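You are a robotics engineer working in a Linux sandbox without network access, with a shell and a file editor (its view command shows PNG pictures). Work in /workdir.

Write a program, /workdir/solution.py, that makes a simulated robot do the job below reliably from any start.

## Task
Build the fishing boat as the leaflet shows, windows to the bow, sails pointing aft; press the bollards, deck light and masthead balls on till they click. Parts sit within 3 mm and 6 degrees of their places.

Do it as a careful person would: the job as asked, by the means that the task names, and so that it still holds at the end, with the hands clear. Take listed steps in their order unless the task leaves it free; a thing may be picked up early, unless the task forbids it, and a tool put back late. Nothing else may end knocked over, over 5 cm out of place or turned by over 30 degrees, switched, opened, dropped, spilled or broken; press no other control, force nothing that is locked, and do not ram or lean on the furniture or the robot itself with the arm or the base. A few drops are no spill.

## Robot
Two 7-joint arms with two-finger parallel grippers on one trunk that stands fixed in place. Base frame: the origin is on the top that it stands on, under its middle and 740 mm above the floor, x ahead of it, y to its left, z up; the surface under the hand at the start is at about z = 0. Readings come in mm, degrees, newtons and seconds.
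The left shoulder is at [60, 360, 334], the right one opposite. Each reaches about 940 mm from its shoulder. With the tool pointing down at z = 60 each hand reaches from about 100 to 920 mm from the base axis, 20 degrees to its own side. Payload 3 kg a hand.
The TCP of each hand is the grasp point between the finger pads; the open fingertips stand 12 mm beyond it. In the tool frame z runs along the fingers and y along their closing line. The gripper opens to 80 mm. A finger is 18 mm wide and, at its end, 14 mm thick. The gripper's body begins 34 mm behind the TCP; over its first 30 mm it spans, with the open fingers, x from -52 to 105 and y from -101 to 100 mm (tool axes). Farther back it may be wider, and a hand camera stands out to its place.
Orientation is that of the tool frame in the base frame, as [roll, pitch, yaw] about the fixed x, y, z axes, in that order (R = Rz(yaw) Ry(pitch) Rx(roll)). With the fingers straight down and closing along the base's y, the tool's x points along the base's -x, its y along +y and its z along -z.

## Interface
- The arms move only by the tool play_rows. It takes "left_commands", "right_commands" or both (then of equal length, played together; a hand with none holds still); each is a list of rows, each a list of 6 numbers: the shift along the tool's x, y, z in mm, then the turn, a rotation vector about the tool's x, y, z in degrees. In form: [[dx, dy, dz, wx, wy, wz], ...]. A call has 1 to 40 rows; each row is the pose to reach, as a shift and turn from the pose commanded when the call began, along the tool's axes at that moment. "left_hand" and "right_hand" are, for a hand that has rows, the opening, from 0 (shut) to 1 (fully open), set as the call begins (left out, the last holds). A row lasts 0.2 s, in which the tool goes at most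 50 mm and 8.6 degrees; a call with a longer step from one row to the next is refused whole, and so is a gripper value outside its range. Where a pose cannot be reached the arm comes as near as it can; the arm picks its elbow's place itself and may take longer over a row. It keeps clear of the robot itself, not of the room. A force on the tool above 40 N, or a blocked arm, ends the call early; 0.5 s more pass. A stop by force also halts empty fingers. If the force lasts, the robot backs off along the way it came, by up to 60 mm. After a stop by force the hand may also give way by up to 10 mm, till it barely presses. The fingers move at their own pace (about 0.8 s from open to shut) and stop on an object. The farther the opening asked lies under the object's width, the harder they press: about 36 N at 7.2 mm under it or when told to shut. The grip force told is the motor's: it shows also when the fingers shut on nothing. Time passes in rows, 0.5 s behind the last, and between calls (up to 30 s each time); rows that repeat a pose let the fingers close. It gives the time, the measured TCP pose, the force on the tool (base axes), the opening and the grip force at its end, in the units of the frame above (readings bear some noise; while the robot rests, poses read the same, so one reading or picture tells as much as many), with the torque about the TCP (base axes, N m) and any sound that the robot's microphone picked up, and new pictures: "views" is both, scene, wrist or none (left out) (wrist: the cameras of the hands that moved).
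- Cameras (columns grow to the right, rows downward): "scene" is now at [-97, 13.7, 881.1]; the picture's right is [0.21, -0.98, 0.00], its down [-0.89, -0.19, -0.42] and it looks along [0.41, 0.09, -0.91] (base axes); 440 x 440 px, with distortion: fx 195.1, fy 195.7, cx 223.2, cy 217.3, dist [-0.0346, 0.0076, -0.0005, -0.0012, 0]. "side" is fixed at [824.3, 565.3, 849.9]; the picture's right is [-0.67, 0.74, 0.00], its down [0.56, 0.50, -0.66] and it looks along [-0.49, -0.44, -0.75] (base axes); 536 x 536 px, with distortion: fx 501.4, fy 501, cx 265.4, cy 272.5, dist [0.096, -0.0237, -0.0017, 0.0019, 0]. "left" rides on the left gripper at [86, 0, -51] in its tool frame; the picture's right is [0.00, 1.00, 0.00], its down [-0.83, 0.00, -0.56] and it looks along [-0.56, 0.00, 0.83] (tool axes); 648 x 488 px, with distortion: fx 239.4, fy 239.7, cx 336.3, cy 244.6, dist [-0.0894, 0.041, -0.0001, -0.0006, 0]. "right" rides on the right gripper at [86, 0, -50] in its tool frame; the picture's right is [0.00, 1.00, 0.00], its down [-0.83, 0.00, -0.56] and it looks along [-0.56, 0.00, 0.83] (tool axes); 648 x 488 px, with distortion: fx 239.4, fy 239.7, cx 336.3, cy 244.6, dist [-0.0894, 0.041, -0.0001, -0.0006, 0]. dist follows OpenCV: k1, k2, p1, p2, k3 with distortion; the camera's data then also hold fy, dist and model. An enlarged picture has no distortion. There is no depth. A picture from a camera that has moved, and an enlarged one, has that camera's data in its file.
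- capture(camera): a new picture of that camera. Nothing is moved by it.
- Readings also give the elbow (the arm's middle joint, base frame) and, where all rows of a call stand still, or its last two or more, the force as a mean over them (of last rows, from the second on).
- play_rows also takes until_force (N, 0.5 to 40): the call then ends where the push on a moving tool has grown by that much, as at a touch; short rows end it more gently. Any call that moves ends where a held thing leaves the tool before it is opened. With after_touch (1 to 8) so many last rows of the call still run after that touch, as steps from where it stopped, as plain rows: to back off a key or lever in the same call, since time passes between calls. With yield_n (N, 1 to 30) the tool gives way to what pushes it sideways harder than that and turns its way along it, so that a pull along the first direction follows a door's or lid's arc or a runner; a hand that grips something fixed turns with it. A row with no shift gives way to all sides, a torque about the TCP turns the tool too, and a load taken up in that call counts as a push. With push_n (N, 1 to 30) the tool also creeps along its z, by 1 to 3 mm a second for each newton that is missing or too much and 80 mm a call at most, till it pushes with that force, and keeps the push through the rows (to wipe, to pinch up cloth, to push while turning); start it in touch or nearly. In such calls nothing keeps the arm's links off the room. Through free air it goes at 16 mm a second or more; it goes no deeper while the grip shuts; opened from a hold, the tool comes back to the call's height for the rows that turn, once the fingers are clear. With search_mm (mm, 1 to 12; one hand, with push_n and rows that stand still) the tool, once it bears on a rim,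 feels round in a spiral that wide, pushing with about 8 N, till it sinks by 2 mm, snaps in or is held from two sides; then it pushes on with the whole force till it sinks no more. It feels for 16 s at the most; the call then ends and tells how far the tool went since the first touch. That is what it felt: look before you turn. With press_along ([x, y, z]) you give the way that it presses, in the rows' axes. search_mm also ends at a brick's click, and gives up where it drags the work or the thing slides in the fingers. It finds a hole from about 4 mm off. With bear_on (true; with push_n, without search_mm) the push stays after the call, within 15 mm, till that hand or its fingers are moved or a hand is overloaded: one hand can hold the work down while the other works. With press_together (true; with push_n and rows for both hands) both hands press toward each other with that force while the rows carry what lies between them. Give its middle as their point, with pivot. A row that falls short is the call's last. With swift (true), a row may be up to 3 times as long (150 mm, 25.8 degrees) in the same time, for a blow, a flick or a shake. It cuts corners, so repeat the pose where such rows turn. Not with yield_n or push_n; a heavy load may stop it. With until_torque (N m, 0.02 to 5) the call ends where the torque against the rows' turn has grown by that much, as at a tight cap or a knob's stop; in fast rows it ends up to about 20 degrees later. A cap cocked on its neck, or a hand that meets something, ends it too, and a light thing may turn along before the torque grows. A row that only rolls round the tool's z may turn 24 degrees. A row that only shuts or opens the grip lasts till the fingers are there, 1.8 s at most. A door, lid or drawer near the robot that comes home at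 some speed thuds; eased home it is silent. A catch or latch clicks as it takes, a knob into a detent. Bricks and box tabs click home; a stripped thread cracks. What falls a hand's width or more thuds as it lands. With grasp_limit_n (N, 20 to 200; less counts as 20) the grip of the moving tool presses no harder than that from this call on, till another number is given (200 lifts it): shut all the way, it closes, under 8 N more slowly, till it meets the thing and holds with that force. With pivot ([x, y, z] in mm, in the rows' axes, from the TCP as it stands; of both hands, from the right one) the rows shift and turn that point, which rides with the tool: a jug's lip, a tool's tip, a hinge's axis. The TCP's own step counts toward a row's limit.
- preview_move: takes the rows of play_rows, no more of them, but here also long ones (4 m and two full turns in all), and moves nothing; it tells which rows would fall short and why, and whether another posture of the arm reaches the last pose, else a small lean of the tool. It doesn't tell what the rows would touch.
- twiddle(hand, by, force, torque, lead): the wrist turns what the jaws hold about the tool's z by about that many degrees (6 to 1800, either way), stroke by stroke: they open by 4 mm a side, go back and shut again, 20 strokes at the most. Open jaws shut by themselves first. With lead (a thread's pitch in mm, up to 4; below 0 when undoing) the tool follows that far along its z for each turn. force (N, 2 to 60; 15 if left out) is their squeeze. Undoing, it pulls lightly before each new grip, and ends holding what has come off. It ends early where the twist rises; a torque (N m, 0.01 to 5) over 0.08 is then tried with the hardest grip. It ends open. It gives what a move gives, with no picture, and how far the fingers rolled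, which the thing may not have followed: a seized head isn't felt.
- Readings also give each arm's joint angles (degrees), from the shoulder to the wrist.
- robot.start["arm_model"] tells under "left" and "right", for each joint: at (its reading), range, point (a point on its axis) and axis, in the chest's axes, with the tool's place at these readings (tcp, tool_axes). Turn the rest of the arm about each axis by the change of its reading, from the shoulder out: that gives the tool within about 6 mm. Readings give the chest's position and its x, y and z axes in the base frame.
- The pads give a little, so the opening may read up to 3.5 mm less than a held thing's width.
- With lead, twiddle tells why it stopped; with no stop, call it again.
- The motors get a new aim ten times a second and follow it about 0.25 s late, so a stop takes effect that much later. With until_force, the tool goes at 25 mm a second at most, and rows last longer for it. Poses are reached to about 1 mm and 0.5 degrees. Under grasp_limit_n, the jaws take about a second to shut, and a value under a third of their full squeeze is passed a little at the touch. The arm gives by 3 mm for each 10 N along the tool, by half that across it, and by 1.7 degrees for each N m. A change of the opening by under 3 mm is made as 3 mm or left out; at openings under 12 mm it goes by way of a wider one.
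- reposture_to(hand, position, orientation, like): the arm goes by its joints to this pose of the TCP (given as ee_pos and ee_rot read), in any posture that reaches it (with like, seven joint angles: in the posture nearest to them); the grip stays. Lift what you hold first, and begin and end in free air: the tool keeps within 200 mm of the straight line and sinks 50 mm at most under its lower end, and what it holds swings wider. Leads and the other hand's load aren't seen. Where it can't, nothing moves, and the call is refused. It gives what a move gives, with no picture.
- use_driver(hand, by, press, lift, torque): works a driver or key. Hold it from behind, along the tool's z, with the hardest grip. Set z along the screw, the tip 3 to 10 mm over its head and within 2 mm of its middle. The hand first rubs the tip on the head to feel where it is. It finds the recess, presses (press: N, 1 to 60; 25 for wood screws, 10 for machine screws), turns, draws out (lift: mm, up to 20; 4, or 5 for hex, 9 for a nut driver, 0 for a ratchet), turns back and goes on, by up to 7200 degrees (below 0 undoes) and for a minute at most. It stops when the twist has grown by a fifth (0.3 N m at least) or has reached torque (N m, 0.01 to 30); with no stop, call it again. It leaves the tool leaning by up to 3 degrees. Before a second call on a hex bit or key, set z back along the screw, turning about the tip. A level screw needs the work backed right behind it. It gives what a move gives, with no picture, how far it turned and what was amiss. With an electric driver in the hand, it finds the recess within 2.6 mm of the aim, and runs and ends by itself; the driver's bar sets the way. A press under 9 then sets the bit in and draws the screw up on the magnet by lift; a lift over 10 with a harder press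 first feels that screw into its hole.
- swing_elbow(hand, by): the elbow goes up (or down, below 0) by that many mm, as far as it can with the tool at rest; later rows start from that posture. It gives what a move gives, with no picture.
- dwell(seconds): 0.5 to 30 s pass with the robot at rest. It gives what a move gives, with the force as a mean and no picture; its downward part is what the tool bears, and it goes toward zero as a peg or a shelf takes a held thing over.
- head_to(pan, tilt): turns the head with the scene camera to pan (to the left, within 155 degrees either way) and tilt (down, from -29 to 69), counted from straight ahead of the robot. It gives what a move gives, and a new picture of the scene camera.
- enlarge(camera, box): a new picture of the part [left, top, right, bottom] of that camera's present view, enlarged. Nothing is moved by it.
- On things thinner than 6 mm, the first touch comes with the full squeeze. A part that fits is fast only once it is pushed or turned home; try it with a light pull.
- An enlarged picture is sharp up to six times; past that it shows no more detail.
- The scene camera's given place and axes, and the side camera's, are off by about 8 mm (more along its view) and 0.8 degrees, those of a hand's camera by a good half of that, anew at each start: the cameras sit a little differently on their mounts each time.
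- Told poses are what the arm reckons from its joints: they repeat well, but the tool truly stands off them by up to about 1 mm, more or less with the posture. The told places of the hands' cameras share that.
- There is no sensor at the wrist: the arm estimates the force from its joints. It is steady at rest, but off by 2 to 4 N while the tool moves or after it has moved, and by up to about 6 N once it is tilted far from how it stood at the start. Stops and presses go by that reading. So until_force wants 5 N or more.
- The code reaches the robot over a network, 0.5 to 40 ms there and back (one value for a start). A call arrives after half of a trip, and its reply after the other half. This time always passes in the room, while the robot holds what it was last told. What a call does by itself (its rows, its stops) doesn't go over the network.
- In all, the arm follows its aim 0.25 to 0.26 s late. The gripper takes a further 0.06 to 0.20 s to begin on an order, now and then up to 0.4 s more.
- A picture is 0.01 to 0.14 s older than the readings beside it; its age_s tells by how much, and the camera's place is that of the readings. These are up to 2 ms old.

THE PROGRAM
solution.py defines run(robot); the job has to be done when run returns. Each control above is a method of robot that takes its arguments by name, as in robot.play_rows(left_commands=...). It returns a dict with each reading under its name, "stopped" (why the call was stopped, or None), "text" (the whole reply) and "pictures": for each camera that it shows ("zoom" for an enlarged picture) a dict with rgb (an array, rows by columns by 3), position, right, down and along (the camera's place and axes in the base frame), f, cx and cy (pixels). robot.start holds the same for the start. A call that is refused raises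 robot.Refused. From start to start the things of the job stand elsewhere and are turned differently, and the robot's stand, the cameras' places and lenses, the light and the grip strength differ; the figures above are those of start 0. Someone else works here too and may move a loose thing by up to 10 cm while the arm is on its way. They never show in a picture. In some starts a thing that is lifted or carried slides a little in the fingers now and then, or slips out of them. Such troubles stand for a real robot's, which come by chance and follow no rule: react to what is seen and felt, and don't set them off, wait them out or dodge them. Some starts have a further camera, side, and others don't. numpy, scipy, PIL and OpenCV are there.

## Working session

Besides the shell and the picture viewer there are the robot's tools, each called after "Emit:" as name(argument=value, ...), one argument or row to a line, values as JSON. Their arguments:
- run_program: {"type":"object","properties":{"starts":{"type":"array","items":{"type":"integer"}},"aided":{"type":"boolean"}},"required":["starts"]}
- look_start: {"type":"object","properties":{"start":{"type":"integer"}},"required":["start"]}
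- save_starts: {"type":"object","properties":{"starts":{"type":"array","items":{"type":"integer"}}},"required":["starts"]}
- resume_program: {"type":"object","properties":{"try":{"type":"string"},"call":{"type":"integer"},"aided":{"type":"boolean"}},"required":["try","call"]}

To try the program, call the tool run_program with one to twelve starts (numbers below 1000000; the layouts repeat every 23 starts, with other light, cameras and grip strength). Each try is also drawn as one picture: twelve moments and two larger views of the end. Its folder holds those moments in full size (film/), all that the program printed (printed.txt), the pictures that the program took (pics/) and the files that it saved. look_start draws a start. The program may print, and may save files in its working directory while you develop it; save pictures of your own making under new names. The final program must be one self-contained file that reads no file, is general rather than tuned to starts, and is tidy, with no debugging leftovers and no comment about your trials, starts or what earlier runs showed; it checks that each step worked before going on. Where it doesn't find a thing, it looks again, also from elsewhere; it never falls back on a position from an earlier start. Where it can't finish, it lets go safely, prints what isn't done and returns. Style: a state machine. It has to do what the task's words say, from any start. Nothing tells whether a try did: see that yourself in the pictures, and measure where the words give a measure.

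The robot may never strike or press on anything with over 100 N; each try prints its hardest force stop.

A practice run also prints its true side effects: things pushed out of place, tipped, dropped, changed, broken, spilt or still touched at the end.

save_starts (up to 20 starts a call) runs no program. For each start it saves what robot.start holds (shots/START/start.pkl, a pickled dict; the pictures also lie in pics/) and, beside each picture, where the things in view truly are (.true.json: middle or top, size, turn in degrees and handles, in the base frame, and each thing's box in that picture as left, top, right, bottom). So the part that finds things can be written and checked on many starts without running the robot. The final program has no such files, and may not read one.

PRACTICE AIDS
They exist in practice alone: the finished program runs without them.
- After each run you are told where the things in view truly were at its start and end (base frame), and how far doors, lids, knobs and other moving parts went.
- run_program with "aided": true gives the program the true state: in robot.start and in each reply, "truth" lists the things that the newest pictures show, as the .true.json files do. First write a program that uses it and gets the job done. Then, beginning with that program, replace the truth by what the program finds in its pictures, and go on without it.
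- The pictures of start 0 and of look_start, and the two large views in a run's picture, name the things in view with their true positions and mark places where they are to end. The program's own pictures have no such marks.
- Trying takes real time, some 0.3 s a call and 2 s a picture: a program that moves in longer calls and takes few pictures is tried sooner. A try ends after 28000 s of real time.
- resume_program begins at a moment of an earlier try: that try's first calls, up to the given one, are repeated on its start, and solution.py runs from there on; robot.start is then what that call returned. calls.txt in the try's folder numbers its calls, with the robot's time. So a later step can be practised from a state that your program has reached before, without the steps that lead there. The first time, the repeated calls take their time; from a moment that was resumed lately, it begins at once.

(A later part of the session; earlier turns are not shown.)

```bash
cd /workdir && cat src/i_scout.py
```

```text
# ---------------------------------------------------------------- finding things

ON_TABLE = (3, 3, 0, 0, 0, 4)       # how freely a fit may move a thing that rests on the table
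SPOT_HEIGHT = 12.0                  # how high over its floor the middle of an unknown part is taken to be
RAKE = 1.4                          # about how many degrees a mast leans aft under its sail


@dataclass
class Sighting:
    """A pose found in a picture, with how well the colours (cover) and the edges (share) agree."""

    kind: Kind
    pose: np.ndarray
    cover: float
    share: float

    @property
    def score(self):
        return self.cover + self.share

    @property
    def credible(self):
        return self.cover > 0.4 and self.share > 0.3 and self.score > 0.95


def settle(view, kind, matches, tries=3):
    """Fits the edges for the best few colour matches that differ in their turn; the best Sighting."""
    sightings, taken = [], []
    for cover, pose in matches:
        if cover < max(0.25, matches[0][0] - 0.2) or len(taken) == tries:
            break
        if all(np.linalg.norm(spin_of(inverse(other) @ pose)) > 25 for other in taken):
            taken.append(pose)
            upright_round = not kind.period and lean_of(pose) % 180 < 1
            spread = np.multiply(ON_TABLE, [1, 1, 1, 1, 1, not upright_round])
            pose, share = refine([view], kind.shape, pose, spread, about=kind.shape.middle)
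            sightings.append(Sighting(kind, pose, cover, share))
    return max(sightings, key=lambda sighting: sighting.score, default=Sighting(kind, matches[0][1], 0.0, 0.0))


def ringed(view, sighting):
    """How much of what the picture shows close round a sighting is bare table."""
    shape, middle = sighting.kind.shape, carry(sighting.pose, sighting.kind.shape.middle)
    rim = view.ground(view.project(carry(sighting.pose, shape.corners)), middle[2]) - middle
    ways = circle(1, 0, count=48)
    ring = middle + ways * ((rim @ ways.T).max(0)[:, None] + 3)
    ring = ring[view.shows(ring, view.screens, 3)]
    return (view.sample(view.mask("table"), ring).sum() + 1) / (len(ring) + 2)


def coverage(views, kind, pose):
    """How much of what the pictures would show of a part in that pose has its colours."""
    points, coloured = carry(pose, kind.shape.surface(2.5)), []
    for view in views:
        coloured += list(view.sample(view.mask(*kind.colours), points[view.shows(points, view.screens, 0.5)]))
    return sum(coloured) / (len(coloured) + 5)


def facing(views, kind, pose):
    """Above 0 where the pictures show a part's tokens as in that pose, below 0 where they show it end for end."""
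    vote, ways = 0.0, ((pose, 1), (kind.flipped(pose), -1))
    for view, (middle, normal), (placed, way) in itertools.product(views, kind.tokens, ways):
        points = carry(placed, middle + np.cross(normal, grid(*[(-1.3, 1.3)] * 3)))
        frontal = max(unit(view.eye - points[0]) @ placed[:3, :3] @ normal - 0.15, 0)
        walled = view.sample(view.mask(kind.colours[0]), points)
        vote += way * frontal * np.mean(view.shows(points, view.screens, 1) * (1 - 2 * walled))
    return vote


def leaning(view, kind, pose):
    """How a part stands in the play of its socket, or of what carries it; it stands about at that pose."""
    turns = grid(span(2, 1), span(2, 1), span(4 * kind.swivels, 2))
    shifts = grid(span(2.5, 0.5), span(2.5, 0.5), [0.0])
    away = np.hypot(np.linalg.norm(turns * [1, 1, 0.4], axis=1)[:, None], np.linalg.norm(shifts, axis=1))
    poses = [pose @ frame(rotation=spin(turn)) for turn in turns]
    return search(view, kind.shape, poses, shifts, 1 / (1 + 0.03 * away))


def either_way(view, sighting, lying):
    """Fits a small round part by its edges alone, and both ways round if it lies; the better Sighting."""
    shape, middle = sighting.kind.shape, carry(sighting.pose, sighting.kind.shape.middle)
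    found = []
    for yaws in (span(87, 6), span(87, 6) + 180) if lying else ([0],):
        poses = [frame(middle, yaw) @ frame(-middle) @ sighting.pose for yaw in yaws]
        pose = search(view, shape, poses, grid(span(6, 0.4), span(6, 0.4), [0.0]))
        pose, share = refine([view], shape, pose, (3, 3, 0, 0, 0, 4 * lying), (5, 3, 2, 2), shape.middle)
        found.append(Sighting(sighting.kind, pose, sighting.cover, share))
    return max(found, key=lambda way: way.share * edge_count(view, shape, way.pose) ** 0.25)


def propped(view, sighting, floor):
    """Fits a part that may lean on something, given a Sighting of it as if it lay flat on the floor."""
    kind, shape = sighting.kind, sighting.kind.shape
    pixel, poses, found = view.project(carry(sighting.pose, shape.middle)), [], []
    for turn in grid(span(36, 12), span(36, 12), span(24, 12)):
        turned = frame(rotation=spin(turn) @ sighting.pose[:3, :3]) @ frame(-shape.middle)
        poses.append(shifted(turned, view.ground(pixel, floor - carry(turned, shape.corners)[:, 2].min())))
    matches = sweep(view, shape, kind.colours, poses, 8)[:20]
    for cover, pose in matches + [(cover, kind.flipped(pose)) for cover, pose in matches if kind.tokens]:
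        pose, share = refine([view], shape, pose, (4, 4, 3, 8, 8, 8), (16, 11, 8, 5, 3, 2, 2), shape.middle)
        if carry(pose, shape.corners)[:, 2].min() > floor - 5:
            found.append(Sighting(kind, pose, cover, share))
    return max(found, key=lambda way: way.score, default=sighting)


def examine(view, kind, point, reach, rests, floor=0.0, tumbled=False):
    """The best Sighting of a part that lies on that floor in one of the rests, its middle seen about at the point."""
    best, pixel, sightings = None, view.project(point), []
    for rest, period in rests:
        at = [*view.ground(pixel, floor + carry(rest, kind.shape.middle)[2])[:2], floor]
        poses = [frame(at, yaw) @ rest for yaw in np.arange(0, period or 1, 6 if kind.shape.radius < 55 else 3)]
        sighting = settle(view, kind, sweep(view, kind.shape, kind.colours, poses, reach), 4)
        if not kind.period and kind.shape.radius < 20 and sighting.cover > 0.4:
            sighting = either_way(view, sighting, period > 0)
        sightings.append(sighting)
        if best is None or sighting.score > best.score + 0.12:
            best = sighting
        if best.score > 1.7:
            break
    for sighting in sorted(sightings, key=lambda flat: -flat.cover) if tumbled else ():
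        if best.share < 0.6 and sighting.cover > max(0.55, best.cover - 0.2):
            sighting = propped(view, sighting, floor)
            best = sighting if sighting.share > max(0.55, best.share + 0.15) else best
    return best


class Scout:
    """Keeps the world up to date from the cameras' pictures."""

    def __init__(self, robot, world):
        self.robot, self.world = robot, world
        self.axes = np.arange(-100.0, 900, 10), np.arange(-850.0, 850, 10)
        self.cells = grid(*self.axes, [0.0])
        self.seen = np.zeros(len(self.cells), bool)     # cells of the table that a camera has had in free view
        self.bare = np.zeros(len(self.cells), bool)     # those that showed the table's own colour
        self.searched = np.zeros(len(self.cells), bool)     # those that a hand's camera has seen from near by
        self.strangers = []                             # spots that were looked at closely and are no part
        self.tumbled = set()                            # the kinds of parts that may lie any way up
        self.lost = set()                               # the steps whose parts have gone missing
        self.head_correction = np.eye(4)

    def balanced(self, view, green=TABLE_GREEN):
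        """Balances a wide picture by the table in it."""
        some = self.cells[::7][self.world.on_table(self.cells[::7], 80)]
        some = some[view.shows(some, self.world.screens(), 10)]
        return view.balance(np.median(view.sample(view.rgb, some), 0) if len(some) > 25 else green)

    def head_view(self, picture):
        view = View(picture, self.head_correction)
        view.robot = [self.world.beads(arm) for arm in self.world.arms]
        return self.balanced(view)

    def head_zoom(self):
        """The table as the head sees it, enlarged."""
        whole = View(self.robot.start["pictures"]["scene"])
        (near, right), (far, left) = self.world.table
        pixels = whole.project(grid([near + 100, far], [right - 40, left + 40], [0.0]))
        size = whole.size * min(1, np.max(np.ptp(pixels, axis=0) / whole.size))
        corner = np.clip((pixels.min(0) + pixels.max(0) - size) / 2, 0, whole.size - size)
        box = np.r_[corner, corner + size].round().astype(int).tolist()
        return self.head_view(self.robot.enlarge(camera="scene", box=box)["pictures"]["zoom"])

    def measure_table(self, view, reach):
        """Moves the table's far, left and right edges to where its colour ends, if that shows in the picture."""
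        table, screens = self.world.table, self.world.screens()
        for corner, axis in ((1, 0), (1, 1), (0, 1)):
            across = table[corner, axis] + (2 * corner - 1) * span(reach, 2)
            along = np.arange(table[0, 1 - axis] + 100, table[1, 1 - axis] - 30, 15)
            points = grid(along, across, [0.0])[:, [1 - axis, axis, 2]].reshape(len(along), -1, 3)
            green = view.sample(view.mask("table"), points) & view.frames(points, 3)
            green = ndimage.binary_opening(green, np.ones((1, 10)))
            last = len(across) - 1 - green[:, ::-1].argmax(1)
            lines = np.flatnonzero(last < len(across) - 5)
            lines = lines[view.shows(points[lines, last[lines] + 4], screens, 6)]
            ends = across[last[lines]]
            alike = np.abs(ends[:, None] - ends) < 7
            if len(ends) and alike.sum(1).max() >= 7:
                table[corner, axis] = np.median(ends[alike[alike.sum(1).argmax()]])

    def find_furniture(self, view):
        """Finds the hull, the leaflet and the rack anywhere on the table; tells whether all three were there."""
        world = self.world
        middle = np.r_[world.table.mean(0), 0]
        for thing, yaws in ((world.hull, span(177, 6)), (world.leaflet, span(40, 4)), (world.rack, span(177, 6))):
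            known = [other for other in (world.hull, world.leaflet) if other.pose is not None and other is not thing]
            view.screens = [(other.shape, other.pose) for other in known + world.fixtures]
            at, allowed = middle, None if thing is world.leaflet else world.on_table
            for reach in (500, 40):
                poses = [frame(at, yaw) for yaw in yaws]
                matches = sweep(view, thing.shape, thing.kind.colours, poses, reach, allowed)
                at = matches[0][1][:3, 3]
            cover, pose = matches[0]
            pose = search(view, thing.shape, [pose @ frame(yaw=yaw) for yaw in span(5, 1)],
                          grid(span(16, 2), span(16, 2), [0.0]))
            sighting = settle(view, thing.kind, [(cover, pose), *matches])
            if not sighting.credible:
                return False
            thing.put(sighting.pose)
            thing.evidence = 0.0
        world.rack.put(max((world.rack.pose @ frame(yaw=yaw) for yaw in (0, 180)), key=self.rack_likeness(view)))
        return True

    def rack_likeness(self, view):
        """A measure of how well the rack, with what it holds, agrees with the picture in a given pose."""
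        riders = self.world.riders(self.world.rack)

        def likeness(pose):
            on_rack = [np.eye(4), *(rider.local for rider in riders[1:])]
            return fit([(view, rider.shape) for rider in riders],
                       lambda x: [inverse(view.pose) @ pose @ nudge(x) @ local for local in on_rack],
                       (3, 3, 1e-3, 1e-3, 1e-3, 2), (3, 2))[1]

        return likeness

    def realign(self, view, hull):
        """Takes the hull's pose as a hand's camera has measured it, and corrects the head's findings by that."""
        error = (hull[:3, 3] - self.world.hull.pose[:3, 3]) * [1, 1, 0]
        view.pose = shifted(view.pose, error)
        self.head_correction = inverse(view.told) @ view.pose
        self.world.hull.put(hull)
        self.world.table += error[:2]
        for thing in (self.world.rack, self.world.leaflet):
            thing.put(shifted(thing.pose, error))

    def track(self, view, thing):
        """Measures one of the large things anew. None: too little of it is in view; else whether it was there."""
        things, shape = self.world.laden(thing)
        view.screens = self.world.screens(things)
        points = carry(thing.pose, Sight(view, shape, inverse(view.pose) @ thing.pose).points)
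        if len(points) < 100 or np.linalg.eigvalsh(np.cov(points[:, :2].T))[0] < 18 ** 2:
            return None
        before = refine([view], shape, thing.pose, (0.5, 0.5, 0, 0, 0, 0.2), (2, 2))[1]
        reach, yaws = (14, span(2, 1)) if thing.evidence else (22, span(16, 1))
        shifts, turned = grid(span(reach, 2), span(reach, 2), [0.0]), [thing.pose @ frame(yaw=yaw) for yaw in yaws]
        pose = search(view, shape, turned, shifts, nearness(shifts, 0.14 / reach))
        pose, share = refine([view], shape, pose, ON_TABLE, (4, 3, 2))
        evidence = share * len(points)
        seen = view.project(carry(pose @ inverse(thing.pose), points)) - view.project(points)
        moved = share > max(0.45, before + 0.1) and (before < 0.4 or np.abs(seen).max(1).mean() > 2.5)
        if moved and (evidence > 0.8 * thing.evidence or (share > 0.65 and evidence > 250)):
            thing.put(pose)
            thing.evidence = evidence
        thing.evidence = max(thing.evidence, before * len(points))
        return max(share, before) > 0.3

    def note_bare(self, view):
        """Notes which cells the picture shows bare; returns those that it shows from well above."""
        rays = self.cells - view.eye
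        shown = np.flatnonzero(np.linalg.norm(rays[:, :2], axis=1) < -1.2 * rays[:, 2])
        shown = shown[view.shows(self.cells[shown], self.world.screens(self.world.clutter), 6)]
        self.seen[shown] = True
        self.bare[shown] |= view.sample(view.mask("table"), self.cells[shown])
        return shown

    def next_target(self, hints):
        """The point of the table that is most worth a look, or None once all of it has been searched.

        hints: (point, how far round it a missing part may well be).
        """
        world = self.world
        left = np.flatnonzero(~self.searched & world.on_table(self.cells, 20) & (self.cells[:, 0] > 0))
        laden = [*world.riders(world.hull), *world.riders(world.rack)] if self.missing() else []
        left = left[~screened(4000 * UP, self.cells[left], world.screens(laden), 8)]
        if not len(left):
            return None
        worth = np.zeros(len(self.cells))
        for point, reach in hints:
            away = np.linalg.norm(self.cells[left] - point * [1, 1, 0], axis=1)
            worth[left] += reach ** -2 / (1 + (away / reach) ** 4)
< truncated lines 271-355 >
...ends] @ part.pose[:3, ends])
        return kind.flipped(pose) if facing(views, kind, pose) + known < 0 else pose

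    def identify(self, hand, point, radius):
        """Looks closely at a spot, and notes the part that lies there; tells whether there was one."""
        view, floor = hand.look(point, 1.1 * radius + 12), round(point[2] - SPOT_HEIGHT)
        view.screens = self.world.screens([*self.loose(hand), *self.world.clutter])
        around = point + grid(span(radius + 2, 1), span(radius + 2, 1), [0.0])
        around = around[view.shows(around, self.world.screens(self.world.clutter))]
        kinds = [step.kind for step in self.missing()] if floor else [part.kind for part in self.loose(hand)]
        sightings = [examine(view, kind, point, 6 + max(0.4 * kind.shape.radius, radius - 0.7 * kind.shape.radius),
                             self.rests(kind), floor, kind in self.tumbled)
                     for kind in dict.fromkeys(kinds) if view.sample(view.mask(kind.colours[0]), around).sum() > 25]
        best = max(sightings, key=lambda sighting: sighting.score, default=None)
        if best is None or not best.credible or (best.share < 0.45 if floor else ringed(view, best) < 0.6):
            return False
        if best.kind is MAST and best.share < 0.6:      # one long edge will match almost anything
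            return False

        def doubt(part):
            """It is the part known to lie there, else a missing one, else the nearest, which has been moved."""
            return 12 if part.pose is None else gap(part.pose, best.pose)

        part = min((part for part in self.loose(hand) if part.kind is best.kind), key=doubt)
        if doubt(part) < 140:
            part.put(self.faced([view], part, best.pose))
        return doubt(part) < 140

    def look_at_pegs(self, hand, wide):
        """Looks whether a lost part has dropped on to its peg on the rack or on the boat."""
        world = self.world
        for step in self.missing():
            part, homes = world.parts[step], [(world.seat(step), world.hull)]
            for home, parent in homes + ([(world.rack.pose @ frame(step.racked), world.rack)] if step.racked else []):
                top = carry(home, [part.shape.high * UP])
                if part.pose is None and np.linalg.norm(top - wide.eye) < 450 and wide.shows(top, margin=15)[0]:
                    part.put(home, parent)
                    sighting = self.measure_fitted([self.close_view(hand, part, 30)], step, home)
                    if sighting.cover < 0.25 or sighting.share < 0.5:
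                        part.local = part.parent = None

    def wide(self, hand):
        view = self.balanced(hand.look(), hand.green)
        hand.green = view.green
        return view

    def scan(self, hand, view=None):
        """Takes in what a hand's camera shows; tells whether the hull and the rack still stand where they stood."""
        world = self.world
        view = view or self.wide(hand)
        steady = [self.track(view, thing) for thing in (world.hull, world.rack, world.leaflet)]
        if False in steady[:2]:
            return False
        self.measure_table(view, 40)
        self.forget_moved(view, hand)
        self.look_at_pegs(hand, view)
        tried = list(self.strangers)
        spots = self.spots(view)
        while spots:
            point, radius = spots.pop(0)
            if all(np.linalg.norm(point - other) + abs(radius - size) > 8 + size / 4 for other, size in tried):
                tried.append((point, radius))
                if not self.identify(hand, point, radius):
                    self.strangers.append((point, radius))
                elif radius > 20:
                    spots = self.spots(view)
        shown = self.note_bare(view)
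        self.searched[shown] |= self.bare[shown]
        return True

    def close_view(self, hand, part, margin=8.0):
        """An enlarged picture of a part, with everything else as screens."""
        view = hand.look(carry(part.pose, part.shape.corners), margin)
        view.screens = self.world.screens([part, *self.world.clutter])
        return view

    def find_again(self, hand, part):
        """Measures a part from close by; returns the view, or None, forgetting its place, if it isn't there."""
        view = self.close_view(hand, part, 16)
        if part.parent is None:
            lowest = carry(part.pose, part.shape.corners)[:, 2].min()
            rests = sorted(self.rests(part.kind), key=lambda rest: rest[0][2, :3] @ part.pose[2, :3] < 0.7)
            floor = min([0.0, *(top for _, top in self.world.floors())], key=lambda top: abs(top - lowest))
            sighting = examine(view, part.kind, carry(part.pose, part.shape.middle), 12, rests, floor,
                               part.kind in self.tumbled)
            pose, found = self.faced([view], part, sighting.pose), sighting.credible
        else:
            yaws = span(24 if part.kind.period else 0, 3)
            pose = search(view, part.shape, [part.pose @ frame(yaw=yaw) for yaw in yaws],
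                          grid(span(4, 0.5), span(4, 0.5), [0.0]), 1 / (1 + 0.01 * np.sqrt(np.abs(yaws))[:, None]))
            pose, share = refine([view], part.shape, pose, (1, 1, 0.3, 1, 1, 3 if part.kind.period else 0))
            found = share > 0.35
        if not found:
            part.local = part.parent = None
            return None
        part.put(pose, part.parent)
        return view

    @staticmethod
    def triangulate(views, part, pose):
        """A part's pose, height included, from views at several distances; None if the last shows it gone."""
        turn = 3 if part.kind.period or lean_of(pose) > 45 else 0
        lean = 0.05 if part.parent is None else 1.0
        pose, _ = refine(views, part.shape, pose, (1.5, 1.5, 1, lean, lean, turn), (8, 5, 3, 2, 2), part.shape.middle)
        hidden = edge_count(views[-1], part.shape, pose) < 30
        share = refine(views[-1:], part.shape, pose, (0.7, 0.7, 0.7, 0, 0, 0), (8, 4, 2))[1]
        return pose if hidden or share > 0.25 else None

    def measure_grip(self, hand, pressed=False):
        """Looks at the held part, since it may have sagged or swung between the pads, or been pressed up.

        A small part that has slid towards the camera looks much as if it had sagged, which is far likelier.
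        """
        view, part = self.close_view(hand, hand.load), hand.load
        shape, before = part.shape, part.pose
        pads = view.tool @ PAD_MIDDLE
        level = unit(np.cross(pads[:3, 1], UP))
        pads[:3, :3] = np.c_[level, pads[:3, 1], np.cross(level, pads[:3, 1])]
        size, lever = min(shape.radius / 40, 1) ** 2, max(0.4, shape.radius / 45)
        swings, twists = span(20 * size, 1 / lever), span(15 * part.kind.swivels, 1.5)
        slides = grid(span(8 * size, 0.5), [0], span(5, 0.5) + (4.5 if pressed else -3))
        turns = np.r_[lever * swings / size, 0.3 * twists]
        odds = 1 / (1 + 0.04 * np.hypot(np.hypot(slides[:, 0] / size, 0.5 * slides[:, 2]), turns[:, None]))
        poses = [*(pads @ frame(rotation=spin([0, swing, 0])) @ inverse(pads) @ before for swing in swings),
                 *(before @ frame(yaw=twist) for twist in twists)]
        spread = (0.4 * size, 0.5, 0.4, 0.5 * size, size, 2 if part.kind.swivels else 0.5 if part.kind.period else 0.01)
        guesses = [before, search(view, shape, poses, slides @ pads[:3, :3].T, odds)]
        if size == 1:
            top, moved_top = (carry(pose, shape.corners)[:, 2].max() for pose in guesses)
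            sags = np.outer(np.arange(-2, top - pads[2, 3] + 5), -UP)
            poses = [shifted(guesses[1], sag + (top - moved_top) * UP) for sag in sags]
            guesses.append(search(view, shape, poses, np.zeros((1, 3)), nearness(sags, 0.008)[:, None]))
        needed = 0.0
        for pose, widths in zip(guesses, ((4, 3, 2), (6, 4, 3, 2), (4, 3, 2))):
            x, share = fit([(view, shape)], lambda y: [inverse(view.pose) @ pads @ nudge(y) @ inverse(pads) @ pose],
                           spread, widths)
            if share >= needed:
                hand.grip, needed = inverse(pads @ nudge(x) @ inverse(pads) @ pose) @ view.tool, max(share + 0.08, 0.4)
        hand.stand(view.tool)

    def measure_seat(self, hand, step, wide):
        """The pose in which the held part will sit, from the hull or from the part that is to carry it."""
        world = self.world
        view = hand.look(carry(world.hull.pose, np.add(step.seat, step.slide * UP)), 0.6 * step.kind.shape.radius + 20)
        things, boat = world.laden(world.hull)
        wide.screens = view.screens = world.screens(things)
        hull, _ = refine([wide], boat, world.hull.pose, (2, 2, 1, 0.1, 0.1, 1), (3, 2, 2), step.seat)
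        shifts = grid(span(5, 0.5), span(5, 0.5), [0.0])
        hull = search(view, boat, [hull], shifts, nearness(shifts, 0.05))
        view.screens = world.screens([world.hull])
        world.hull.put(refine([view], HULL.shape, hull, (0.3, 0.3, 0, 0, 0, 0), (4, 3, 2))[0])
        if step.on:
            carrier = world.parts[step.on]
            carrier.local = frame(step.on.seat, yaw_of(carrier.local))
            if step.kind is BALL:
                self.measure_lean(view, step.on)
            wide.screens = view.screens = world.screens([carrier])
            spread = (0.5, 0.5, 0.3, 0.1, 0.1, 2) if carrier.kind.period else (0.2, 0.2, 0.1, 0.7, 0.7, 0)
            carrier.put(refine([wide, view], carrier.shape, carrier.pose, spread, (10, 7, 5, 3, 2, 2))[0], world.hull)
        return world.seat(step)

    def measure_lean(self, view, mast):
        """Finds how far its sail's weight has pulled a mast aft, in the play of the socket."""
        world, rigging = self.world, next(step for step in STEPS if step.on is mast and step.racked)
        bottom, canvas = rigging.seat[2] - mast.seat[2], world.parts[rigging]
        shape = rigged_mast_shape(bottom, bottom + canvas.shape.high[2])
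        view.screens = world.screens([world.parts[mast], canvas])
        leans = grid(span(2.25, 0.75), span(2.25, 0.75), [0.0])
        poses = [world.hull.pose @ frame(mast.seat, rotation=spin(lean - [0, RAKE, 0])) for lean in leans]
        pose = search(view, shape, poses, grid(span(0.8, 0.4), span(0.8, 0.4), [0.0]), nearness(leans, 0.04)[:, None])
        pose, _ = refine([view], shape, pose, (0.3, 0.3, 0.1, 0.5, 0.5, 0), (5, 3, 2))
        world.parts[mast].put(pose, world.hull)
        canvas.put(pose @ frame(bottom * UP, yaw_of(canvas.local)), world.hull)

    def measure_fitted(self, views, step, seat):
        """Fits a part to the pictures: in that seat, unless it clearly stands proud, turned or tipped."""
        part, kind, shape = self.world.parts[step], step.kind, step.kind.shape
        seat = aligned(kind, seat, part.pose)
        yaws, heights = span(180 if kind.period == 360 else 0, 3), np.arange(0, min(step.slide, 25) + 2, 0.5)
        odds = 1 / (1 + np.hypot(0.01 * heights, np.minimum(0.004 * np.abs(yaws), 0.05)[:, None]))
        turned = [seat @ frame(yaw=yaw) @ frame(rotation=spin([0, -RAKE * kind.swivels, 0])) for yaw in yaws]
        poses = [search(views[-1], shape, turned, np.zeros((1, 3)), odds[:, :1]) if kind.swivels else seat,
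                 search(views[-1], shape, turned, np.outer(heights, UP), odds)]
        if step.racked or step.on:
            poses = [leaning(views[-1], kind, pose) for pose in poses]
        for axis in () if kind.pegged else circle(1, 0, count=4):
            tipped = [frame(rotation=spin(axis * lean)) for lean in range(7, 21, 2)]
            tipped = [seat @ shifted(pose, -carry(pose, shape.corners)[:, 2].min() * UP) for pose in tipped]
            poses.append(search(views[-1], shape, tipped, np.outer(span(4, 0.5), seat[:3, :3] @ np.cross(axis, UP))))
        sightings = []
        for pose in [part.pose] * (len(views) - 1) + poses:
            pose, _ = refine(views, shape, pose, (0.4, 0.4, 0.5, 0.4, 0.4, 2 if kind.period else 0))
            shares = [refine([view], shape, pose, (0.4, 0.4, 0.2, 0, 0, 0), (4, 2))[1] for view in views]
            shown = [edge_count(view, shape, pose) + 1e-3 for view in views]
            sightings.append(Sighting(kind, pose, coverage(views, kind, pose), np.average(shares, weights=shown)))
        best = sightings[np.argmax([sighting.score + 0.15 * (k < len(views)) for k, sighting in enumerate(sightings)])]
        part.put(self.faced(views, part, best.pose), part.parent)
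        return best


def calibrate(hand, hull, hull_views, finger_views):
    """Finds how the hand's camera truly sits, from pictures of the hull and of the open fingers.

    Returns the hull's pose, or None if the pictures don't agree.
    """
    seen = []
    for view in hull_views:
        pose = search(view, HULL.shape, [hull @ frame(yaw=yaw) for yaw in span(3, 1)],
                      grid(span(36, 2), span(36, 2), span(12, 6)))
        seen.append(inverse(view.pose) @ refine([view], HULL.shape, pose, (5, 5, 5, 1, 1, 2))[0])
    start = hull_views[0].pose @ seen[0]
    start = frame(start[:3, 3] * [1, 1, 0], yaw_of(start))
    hull_pairs = [(view, HULL.shape) for view in hull_views]
    finger_pairs = [(view, FINGER) for view in finger_views for _ in range(2)]

    def hulls(x):
        return [inverse(view.told @ nudge(x)) @ start @ nudge(x[6:]) for view in hull_views]

    def fingers(x):
        return [inverse(hand.mount @ nudge(x)) @ frame(x[12:15]) @ pose
                for pose in finger_poses(80 + x[15])] * len(finger_views)

    def misses(x, tips=()):
        corners = HULL.shape.corners[::25]
        return np.concatenate([x / spread,
                               *((carry(a, corners) - carry(b, corners)).ravel() for a, b in zip(hulls(x), seen)),
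                               *(300 * (unit(finger[:3, 3]) - unit(tip)) for finger, tip in zip(fingers(x), tips))])

    spread = np.array([6, 6, 6, 1, 1, 1, 10, 10, 0.7, 0.1, 0.1, 3, 0.35, 0.35, 0.35, 0.4])
    x = least_squares(misses, np.zeros(len(spread)), loss="soft_l1").x
    tips = []
    for (view, _), finger in zip(finger_pairs, fingers(x)):
        view.robot = []
        shifts = grid(span(10, 0.4), span(10, 0.4), [0.0]) @ view.pose[:3, :3].T
        tips.append(carry(inverse(view.pose), search(view, FINGER, [view.pose @ finger], shifts)[:3, 3]))
    x = least_squares(misses, x, loss="soft_l1", args=(tips,)).x
    x, _ = fit(hull_pairs + finger_pairs, lambda y: hulls(y) + fingers(y), spread, (6, 5, 4, 3, 2, 2), x)
    checks = [*zip(hull_pairs, hulls(x)), *zip(finger_pairs, fingers(x))]
    shares = [fit([pair], lambda _, pose=pose: [pose], [1.0], (2,))[1] for pair, pose in checks]
    if min(min(shares[:len(hull_pairs)]), np.median(shares[len(hull_pairs):])) < 0.4:
        return None
    hand.correction, hand.mount = nudge(x), frame(-x[12:15]) @ hand.mount
    pose = start @ nudge(x[6:])
    return frame(pose[:3, 3] * [1, 1, 0], yaw_of(pose))
```

```bash
cd /workdir && cat src/g_plan.py
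```

```text
# ---------------------------------------------------------------- choosing hand, grip and postures

APPROACH = 75.0         # a hand comes straight down on a part from this high, and goes up again
HOVER = 25.0            # a held part waits this high over its peg
HAND_ROOM = 8.0         # what a hand likes to have round it among things
LEEWAY = 2.5            # how much of its margin it gives up where there is no other way
PICK_PLAY, RELEASE_PLAY = 12.0, 7.0     # how much wider than the part the fingers open
PAD_MIDDLE = frame([0, 0, 4])
TILTS = (0, 15, -15, 28, -28, 40, -40, 50, -50, 62, -62, 75, 90)
DETOUR = 15.0           # the cost of having to take a part a second time
HULL_SLIDE, HULL_TURN = 40.0, 20.0      # how far the hull is moved and turned where it shuts a part in
RIM_OPENING = 68.0      # the fingers' opening round the rim of its hold
# A way to take a part: the tool's pose in the base frame, in the part's axes, and there once the fingers have shut.
PICK = np.dtype([("cost", float), ("tool", float, (4, 4)), ("stance", float, (4, 4)), ("grip", float, (4, 4)),
                 ("width", float), ("opening", float), ("lean", float), ("sound", bool)])


@dataclass
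class Reach:
    """A tool pose that an arm can take, with the posture from which it comes straight down to it."""

    arm: Arm
    cost: float
    index: int
    pose: np.ndarray
    posture: np.ndarray


@dataclass
class Targets:
    """Poses in which a part may be let go, with their costs and the heights of the ways down to them."""

    poses: np.ndarray
    costs: np.ndarray
    heights: np.ndarray
    rests: np.ndarray = None    # for those on the table: the poses that the part settles into

    @property
    def aside(self):
        return self.rests is not None

    def raised(self, by):
        return Targets(raised(self.poses, by), self.costs, self.heights, self.rests)


@dataclass
class Transfer:
    """How to take a part from where it is to a target."""

    part: Thing
    targets: Targets
    cost: float
    hold: np.void           # a PICK
    pick: Reach
    place: Reach
    idle: np.ndarray        # the other arm's posture meanwhile


def likenesses(kind):
    """The turns that leave a part looking the same."""
    return np.array([frame(yaw=yaw) for yaw in np.arange(0, 360, kind.period or 15)])


def aligned(kind, pose, like):
    """The pose, turned about its own z as near to `like` as leaves the part looking the same."""
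    turn = inverse(pose) @ like
    yaw = math.degrees(math.atan2(turn[1, 0] - turn[0, 1], turn[0, 0] + turn[1, 1]))
    return pose @ frame(yaw=kind.period * round(yaw / kind.period) if kind.period else yaw)


def tippings(shape, rest):
    """Poses on an edge of its foot, from which a part falls back into that rest."""
    corners, poses = carry(rest, shape.corners), []
    for way in circle(1, 0, count=4):
        edge = (corners[corners[:, 2] < 1] @ way).max()
        lean = min(0.7 * math.degrees(math.atan2(edge, carry(rest, shape.middle)[2])), 40)
        pose = frame(edge * way, rotation=spin(lean * np.cross(UP, way))) @ frame(-edge * way) @ rest
        poses.append(shifted(pose, -carry(pose, shape.corners)[:, 2].min() * UP))
    return poses


def slant(poses):
    """How far from straight down the fingers point."""
    return np.degrees(np.arccos(np.clip(-poses[..., 2, 2], -1, 1)))


def awkwardness(arm, q):
    tight = np.maximum(25 - np.minimum(q - arm.low, arm.high - q), 0)
    return (np.sum(tight ** 2, -1) / 200 + np.maximum(60 - q[..., 3], 0) / 6
            + np.abs(q[..., 2]) / 45 + np.abs(q[..., 4]) / 70 + 3 * (np.abs(q[..., 4]) > 90))


def pad_overlaps(grips, reach, heights):
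    """Along how many mm of a side's height the pads bear within `reach` of its middle; the grips are in its axes."""
    overlaps = []
    for inwards in (-3, 0, 3) if reach else (0,):
        along = np.clip(grips[:, 0, 3:] + inwards, -reach, reach)
        points = np.stack(np.broadcast_arrays(along, 0, np.arange(*heights, 0.5)), -1) - grips[:, None, :3, 3]
        x, _, z = np.moveaxis(points @ grips[:, :3, :3], -1, 0)
        overlaps.append(0.5 * np.sum((np.abs(x) < 8) & (z > -4.5) & (z < 10.5), 1))
    return np.max(overlaps, 0)


def level_sides(part):
    """The sides across which the fingers can close about level: (the part's like pose, side, the tool's yaw)."""
    found, sides = {}, part.kind.sides + part.kind.edgewise * (part.parent is None)
    for steepest, turn, side, flip in itertools.product((0.15, 0.35), likenesses(part.kind), sides, (0, 180)):
        x, y, z = (part.pose @ turn @ side.axes)[:3, 1]
        yaw = math.degrees(math.atan2(-x, y)) + flip
        if abs(z) < steepest:
            found.setdefault(round(yaw / 5) % 72, (part.pose @ turn, side, yaw))
    return list(found.values())


def picks(kind, like, side, yaw, options, rough=False):
    """The picks by one side of a part, raised where the hand would meet what the part rests on.

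    options: rows of (tilt, height, offset, lean, roll, skew, shift). With a lean, the hand comes down aslant; with the
    last three, the fingers push the part into line as they shut. A rough pick may pinch a round part off its middle.
    """
    axes, width, length, heights, swing = side.axes, side.width, side.length, side.heights, abs(side.swing)
    tilt, height, offset, lean, roll, skew, shift = options.T
    none = np.zeros(len(options))
    _, across, rise = (frame(yaw=-yaw) @ like @ axes)[:3, 1]
    slope = math.degrees(math.atan(rise / across)) * (abs(rise) > 0.06)
    aims = nudges(np.c_[carry(like @ axes, np.c_[offset, none, height]), none, none, none + yaw])
    aims = aims @ frame(rotation=spin([slope, 0, 0]))
    tilted = frame(rotation=FINGERS_DOWN) @ nudges(np.outer(tilt, np.eye(6)[4])) @ inverse(PAD_MIDDLE)
    askew = nudges(np.outer(skew, np.eye(6)[5])) @ nudges(np.c_[none, shift, none, roll, none, none])
    opening = (width + PICK_PLAY + 2 * np.abs(shift) + np.hypot(roll, skew) * (0.15 + width / 200) + 0.6 * swing
               + 0.5 * abs(slope))
    found = np.zeros(len(options), PICK)
    found["width"], found["opening"] = width, np.minimum(opening, 80)
    bottoms = hand_centres(aims @ askew @ tilted, found["opening"])[..., 2] - HAND["radius"] - HAND["room"]
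    aims = raised(aims, np.maximum(carry(like, kind.shape.corners)[:, 2].min() + 1 - bottoms.min(1), 0))
    found["tool"] = aims @ askew @ tilted
    found["stance"] = inverse(like) @ found["tool"]
    found["grip"] = inverse(like @ frame(yaw=side.swing)) @ aims @ tilted
    higher_pad = raised(aims, (width / 2 + np.abs(shift)) * np.abs(np.radians(roll))) @ tilted
    overlap, pinch = (pad_overlaps(inverse(like @ axes) @ higher_pad, max(length / 2 - 2, reach), heights)
                      for reach in (0, 0.15 * width * (rough and not length)))
    flaw = np.maximum(side.bite - np.maximum(overlap, pinch), 0) + np.maximum(opening - 84, 0)
    found["sound"], found["lean"] = flaw == 0, lean
    unusual = 0.3 * (axes[1, 1] < 1) if length else 5 * np.sqrt(1 - axes[1, 1])
    spinning = 0 if length else np.maximum(np.abs(skew) - 15, 0)        # a round part may spin out of line instead
    found["cost"] = (np.abs(tilt) / 7 + np.abs(height - np.clip(side.holds[0], *heights)) / 7 + unusual
                     + np.abs(offset) / (3 + length / 6) + np.maximum(9 - overlap, 0) / 1.5 + 10 * flaw
                     + np.hypot(roll, skew) / 6 + np.abs(shift) / 6 + spinning / 2 + lean + (swing + abs(slope)) / 4)
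    return found


def crowding(room, enough=HAND_ROOM):
    """What a lack of room costs."""
    return 0.4 * (enough - room) + 4 * np.maximum(-room, 0)


class Planner:
    """Finds reaches and transfers that keep clear of the world."""

    def __init__(self, world):
        self.world = world

    def rests(self, arm):
        """Postures with the hand drawn up out of the way, the best first."""
        q = np.array([(turn, lean, 0, 105, 0, 75 - lean, -45) for turn in (0, -40, 25, -80, 50)
                      for lean in (-45, -25, -5)], float)
        bulk = arm.bulk[arm.bulk["link"] > 1]
        return q[self.world.room(arm.centres(q, bulk), bulk) > TRAVEL_ROOM - 1]

    def idles(self, arm):
        """A few such postures for the other arm."""
        return self.rests(self.world.other(arm))[::3]

    def parking(self, arm, idle):
        """What it costs to bring the other arm into the posture `idle`."""
        return np.abs(idle - self.world.postures[self.world.other(arm)]).max() / 100

    def hand_room(self, poses, heights, openings, skip=(), enough=HAND_ROOM, lean=0.0):
        """The least room that a hand has as it comes down to each tool pose; it may end right over something."""
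        heights, openings, lean = (np.broadcast_to(value, len(poses)) for value in (heights, openings, lean))
        room = np.full(len(poses), enough)
        for share in np.linspace(0, 1, 1 + math.ceil(heights.max(initial=0) / 13)) ** 1.4:
            alive = np.flatnonzero(room > -LEEWAY)
            centres = hand_centres(raised(poses[alive], share * heights[alive], lean[alive]), openings[alive])
            found = self.world.room(centres, HAND, skip, enough)
            counts = (found < 0) | (share * heights[alive] > 10) | (heights[alive] == 0)
            room[alive] = np.where(counts, np.minimum(room[alive], found), room[alive])
        return room

    def hand_costs(self, poses, heights, openings, skip=(), enough=HAND_ROOM):
        """For each tool pose, what the hand's lack of room costs; infinite if it can't come down to it."""
        room = self.hand_room(poses, heights, openings, skip, enough)
        return np.where(room >= 0, crowding(room, enough), np.inf)

    def reach(self, arm, poses, costs, heights, skip=(), idle=None, near=None, limit=np.inf, lean=0.0):
        """The cheapest of the tool poses to which the arm can come straight down from those heights."""
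        heights, lean = (np.broadcast_to(value, len(poses)) for value in (heights, lean))
        usable = np.flatnonzero(costs < limit)
        index, q = arm.postures(poses[usable])
        index = usable[index]
        near = self.world.postures[arm] if near is None else near
        cost = costs[index] + awkwardness(arm, q) + np.abs(q - near).max(1) / 120
        order = np.flatnonzero((cost < limit) & (arm.slack(q) > 5))
        order = order[np.argsort(cost[order])]
        order = np.r_[order[:24], order[24::1 + len(order) // 600]]
        for some in np.split(order, range(24, len(order), 150)) if len(order) else ():
            at, room = q[some], self.world.arm_room(arm, q[some], arm.bulk, skip, idle)
            for share in np.linspace(0, 1, 1 + math.ceil(heights.max() / 30))[1:]:
                some, at, room = some[room > -LEEWAY], at[room > -LEEWAY], room[room > -LEEWAY]
                if len(some):
                    ahead = arm.follow(at, raised(poses, share * heights, lean)[index[some]])
                    smooth = (np.abs(ahead - at).max(1) < 16) & (arm.slack(ahead) > 4)
                    at = np.where(smooth[:, None], ahead, at)
                    room = np.minimum(room, np.where(smooth, self.world.arm_room(arm, at, arm.bulk, skip, idle), -99))
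            total = np.where((room > -LEEWAY) & self.world.untried(arm, at, 20),
                             cost[some] + 0.4 * crowding(room, TRAVEL_ROOM), np.inf)
            if np.isfinite(total).any():
                best = total.argmin()
                return Reach(arm, total[best], index[some[best]], poses[index[some[best]]], at[best])
        return None

    def viewpoint(self, arm, point, distance, slants=(10, 25, 40), skip=(), side=None, idle=None):
        """A reach from which the hand's camera has the point in free view; `side` is the way to look from."""
        sight = CAMERA_MOUNT[:3, 3] + distance * CAMERA_MOUNT[:3, :3] @ unit([0, -0.1, 1])
        options = grid(np.array(slants, float), np.arange(0.0, 360, 20))
        poses = np.array([tool_pose(point, yaw, 28 - aslant) @ frame(-sight) for aslant, yaw in options])
        eyes = (poses @ CAMERA_MOUNT)[:, :3, 3]
        costs = np.abs(options[:, 0] - slants[0]) / 15 + 2.5 * self.hand_costs(poses, 0, 80, enough=TRAVEL_ROOM)
        if side is not None:
            costs += 4 * (1 - unit((eyes - point)[:, :2]) @ unit(side))
        screens = self.world.screens(skip)
        costs += [10 * screened(eye, np.array([point], float), screens, 6)[0] for eye in eyes]
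        return self.reach(arm, poses, costs, 0, idle=idle)

    def prod(self, arm, part, idle):
        """A reach that puts the shut fingertips on top of a part."""
        top = carry(part.pose, part.shape.high * UP) + 3 * UP
        options = grid([0.0, 10.0, -10.0], np.arange(0.0, 360, 15))
        poses = np.array([tool_pose(top, yaw, tilt) @ frame([0, 0, -FINGERTIP]) for tilt, yaw in options])
        costs = np.abs(options[:, 0]) / 4 + self.hand_costs(poses, APPROACH, 0, [part])
        return self.reach(arm, poses, costs, APPROACH, [part], idle)

    def rim_grip(self, arm, idle):
        """A reach that puts the fingers round the rim of the hull's hold."""
        options = grid(span(24, 8), [0.0, 180.0])
        poses = self.world.hull.pose @ [tool_pose([HOLD + x, 0, DECK + FINGERTIP + 2], yaw) for x, yaw in options]
        costs = np.abs(options[:, 0] + 16) / 16 + self.hand_costs(poses, APPROACH, RIM_OPENING)
        return self.reach(arm, poses, costs, APPROACH, idle=idle)

    def seats(self, step):
        """The targets on the boat for a step. A sail may first go on its mast turned, to be taken anew from there."""
        turns = likenesses(step.kind)
        detours = np.zeros(len(turns))
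        if step.kind.swivels and self.world.parts[step].parent is not self.world.hull:
            turns, detours = [frame(yaw=yaw) for yaw in (0, 50, -50, 100, -100, 150, -150)], [0, *[DETOUR] * 6]
        early = np.repeat(np.array(step.early, float), len(turns))
        poses = np.tile(self.world.hull.pose @ frame(step.seat) @ turns, (len(step.early), 1, 1))
        return Targets(raised(poses, early), early / 12 + np.tile(detours, len(step.early)),
                       np.maximum(step.slide + HOVER - early, 50))

    def free_spots(self, part, bare):
        """The targets on the table, out of the bare points, that leave the most room to take the part again."""
        world = self.world
        bare = bare[world.on_table(bare, 90) & (bare[:, 0] > 120)]
        away = np.linalg.norm(bare[:, :2] - part.pose[:2, 3], axis=1)
        low = world.clearance(bare + 10 * UP, part.shape.radius + 50, [part]) - part.shape.radius
        worth = low + 0.5 * world.clearance(bare + 100 * UP, 150, [part]) - away / 30
        for arm in world.arms:
            worth -= np.maximum(np.abs(np.linalg.norm((bare - arm.shoulder)[:, :2], axis=1) - 500) - 200, 0) / 8
        worth[(low < 12) | (away < 30)] = -np.inf
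        rests = part.kind.rests if lean_of(part.pose) > 60 else part.kind.usual_rests
        rests = [rest @ turn for rest, _ in rests if lean_of(rest) < 112
                 for turn in (np.eye(4), frame(yaw=180))[:1 + (lean_of(rest) > 45 and part.kind.period < 360)]]
        ways = [(rest, rest, lean_of(rest) / 8) for rest in rests]
        ways += [(pose, rest, lean_of(rest) / 8 + 3) for rest in rests if lean_of(rest) < lean_of(part.pose) - 45
                 for pose in tippings(part.shape, rest)]
        found, most = [], worth.max(initial=-np.inf)
        while np.isfinite(worth).any() and len(found) < 5 * 12 * len(ways):
            spot = bare[worth.argmax()]
            found += [(frame(spot, yaw) @ pose, frame(spot, yaw) @ rest, cost + (most - worth.max()) / 5)
                      for pose, rest, cost in ways for yaw in range(0, 360, 30)]
            worth[np.linalg.norm(bare - spot, axis=1) < 110] = -np.inf
        poses, rests = (np.reshape([way[k] for way in found], (-1, 4, 4)) for k in (0, 1))
        return Targets(poses, np.array([way[2] for way in found]), np.full(len(found), APPROACH), rests)

    def placing(self, arm, part, hold, targets, idle=None, near=None, limit=np.inf):
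        """The best reach that puts the held part on one of the targets."""
        poses = targets.poses @ hold["grip"]
        costs = np.where((slant(poses) > 95) | (np.abs(poses[:, 2, 1]) > 0.3), np.inf, targets.costs)
        some = costs < limit
        costs[some] += self.hand_costs(poses[some], targets.heights[some], hold["width"] + RELEASE_PLAY, [part])
        some = costs < limit
        costs[some] += np.where(self.hand_room(poses[some], 0, hold["width"], [part]) < -0.5, np.inf, 0)
        return self.reach(arm, poses, costs, targets.heights, [part], idle, near, limit)

    def lift(self, part):
        """How far a part has to be lifted to come free."""
        fitted = [step for step, own in self.world.parts.items() if own is part and part.parent is self.world.hull]
        return max([APPROACH, *(step.slide + HOVER for step in fitted)])

    def square_picks(self, part):
        """The picks that hold a part squarely, in groups of one grip."""
        found = np.concatenate([
            picks(part.kind, like, side, yaw, grid(TILTS, side.holds, span(0.3 * side.length - 4, 8), *[[0]] * 4))
            for like, side, yaw in level_sides(part)] or [np.zeros(0, PICK)])
        found = found[found["sound"]]
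        found["cost"] += self.hand_costs(found["tool"], self.lift(part), found["opening"])
        found = found[np.isfinite(found["cost"])]
        grips = np.unique(found["grip"].round(1) + 0.0, axis=0, return_inverse=True)[1].ravel()
        return [found[grips == k] for k in np.unique(grips)]

    def rough_picks(self, part):
        """Picks that are good enough to set a part aside, in groups; they are bred from random ones."""
        random, found = np.random.default_rng(0), [np.zeros(0, PICK)]
        sides = level_sides(part)
        for like, side, yaw in sides:
            length, (low, high) = side.length, side.heights
            bounds = np.array([(-36, low - 5, -length / 2 - 9, 0, -16, -42, -28),
                               (66, high + 8, length / 2 + 9, 1.4, 16, 42, 28)])
            parents = max(12, 200 // len(sides))
            options = random.uniform(*bounds, (30 * parents, 7))
            options[:, 3] *= random.random(len(options))
            options[:, 4:] *= random.random((len(options), 3)) < 0.5
            for scatter in 0.08 * 0.85 ** np.arange(12):
                tried = picks(part.kind, like, side, yaw, options, rough=True)
                room = self.hand_room(tried["tool"], APPROACH, tried["opening"], lean=tried["lean"])
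                tried["cost"] += crowding(room)
                found.append(tried[tried["sound"] & (room > -LEEWAY)])
                options = np.repeat(options[np.argsort(tried["cost"])[:parents]], 10, 0)
                change = random.normal(0, scatter, options.shape) * (random.random(options.shape) < 0.5)
                options = np.clip(options + change * np.ptp(bounds, axis=0), *bounds)
        found = np.concatenate(found)
        found = found[np.argsort(found["cost"])]
        found = found[np.sort(np.unique(np.round(7 * found["tool"][:, :3, :3]) + 0.0, axis=0, return_index=True)[1])]
        return [found[k:k + 30] for k in range(0, len(found), 30)]

    def transfer(self, part, targets, groups=None):
        """The cheapest way to bring the part to one of the targets, or None."""
        best = None
        groups = sorted(self.square_picks(part) if groups is None else groups, key=lambda group: group["cost"].min())
        rests = {arm: self.idles(arm) for arm in self.world.arms}
        for choice, group, arm in itertools.product(range(4), groups, self.world.arms):
            if choice >= len(rests[arm]) or (choice and best and best.cost < 16):
                continue
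            idle = rests[arm][choice]
            base = 2 * choice + self.parking(arm, idle)
            spare = (best.cost if best else np.inf) - base
            if spare < group["cost"].min() + 2:
                continue
            pick = self.reach(arm, group["tool"], group["cost"], self.lift(part), [part], idle, limit=spare - 1,
                              lean=group["lean"])
            if pick:
                hold = group[pick.index].copy()
                place = self.placing(arm, part, hold, targets, idle, pick.posture, spare - pick.cost)
                if place and pick.cost + place.cost < spare:
                    best = Transfer(part, targets, base + pick.cost + place.cost, hold, pick, place, idle)
        return best

    def fitting(self, step):
        """The cheapest transfer that puts a step's part on the boat, in its place or fit to be set straight."""
        part, targets, hull = self.world.parts[step], self.seats(step), self.world.hull
        while True:
            transfer = self.transfer(part, targets)
            if transfer is None or targets.costs[transfer.place.index] < DETOUR:
                return transfer
            turned = targets.poses[transfer.place.index]
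            with self.world.supposing({part: (turned, hull)}):
                if self.fitting(step):
                    return transfer
            targets.costs[targets.poses[:, :3, 0] @ turned[:3, 0] > 0.99] = np.inf

    def ahead(self, todo, step):
        """The world as it will be when that step's turn has come."""
        hull = self.world.hull
        return self.world.supposing({self.world.parts[earlier]: (hull.pose @ frame(earlier.seat), hull)
                                     for earlier in todo[:todo.index(step)]})

    def staging(self, todo, step, bare, twice=True):
        """A transfer that sets a step's part down where it can be taken to its seat, or else be set down once more."""
        part, stopovers = self.world.parts[step], []
        groups, targets = self.rough_picks(part), self.free_spots(part, bare)
        for _ in range(8):
            transfer = self.transfer(part, targets, groups)
            if transfer is None:
                break
            rest = targets.rests[transfer.place.index]
            with self.ahead(todo, step), self.world.supposing({part: (rest, None)}):
                if self.fitting(step):
                    return transfer
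            stopovers.append((transfer, rest))
            near = np.linalg.norm(targets.rests[:, :3, 3] - rest[:3, 3], axis=1) < 60
            alike = np.abs(targets.rests[:, :3, :3] - rest[:3, :3])[..., 2 * (not part.kind.period)].max(1) < 0.7
            targets.costs[near] += np.where(alike[near], np.inf, 2)
            targets.costs[np.abs(targets.rests[:, 2, :3] @ rest[2, :3]) > 0.9] += 3 * (lean_of(rest) > 45)
        for transfer, rest in stopovers[:3 * twice]:
            with self.world.supposing({part: (rest, None)}):
                if self.staging(todo, step, bare, twice=False):
                    return transfer
        return None

    def cost_aside(self, part, bare):
        transfer = self.transfer(part, self.free_spots(part, bare), self.rough_picks(part))
        return transfer.cost if transfer else np.inf

    def boxed_in(self, todo, step, bare):
        """Whether a step's part will be out of the hands' reach, or much harder to take, when its turn comes."""
        part = self.world.parts[step]
        with self.ahead(todo, step):
            if self.fitting(step):
                return False
            later = self.cost_aside(part, bare)
        return later == np.inf or self.cost_aside(part, bare) < later - 3

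    def alone(self, part):
        """The world without the other parts."""
        return self.world.supposing({other: (frame(-1000 * UP), None)
                                     for other in self.world.parts.values() if other is not part})

    def stuck(self, todo, step, bare):
        """Whether a step can't be done even by setting its part aside while no other part is in the way."""
        with self.ahead(todo, step):
            if self.fitting(step):
                return False
        with self.alone(self.world.parts[step]):
            return not self.staging(todo, step, bare)

    def better_berth(self, todo, part, bare):
        """A pose near by for the hull in which it leaves most room round a part, and no step is stuck; or None."""
        world, hull, skin = self.world, self.world.hull, HULL.shape.surface(8)
        found = []
        for shift, turn in itertools.product(circle(HULL_SLIDE, 0, count=12), (0, HULL_TURN, -HULL_TURN)):
            way = [shifted(hull.pose, share * shift) @ frame(yaw=share * turn) for share in (0.5, 1)]
            if all(world.clearance(carry(pose, skin), 10, world.riders(hull)).min() > 8 for pose in way):
                with self.alone(part), world.supposing({hull: (way[-1], None)}):
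                    found.append((self.cost_aside(part, bare) + abs(turn) / 20, way[-1]))
        for cost, pose in sorted(found, key=lambda option: option[0])[:6]:
            with world.supposing({hull: (pose, None)}):
                if cost < np.inf and not any(self.stuck(todo, step, bare) for step in todo):
                    return pose
        return None
```

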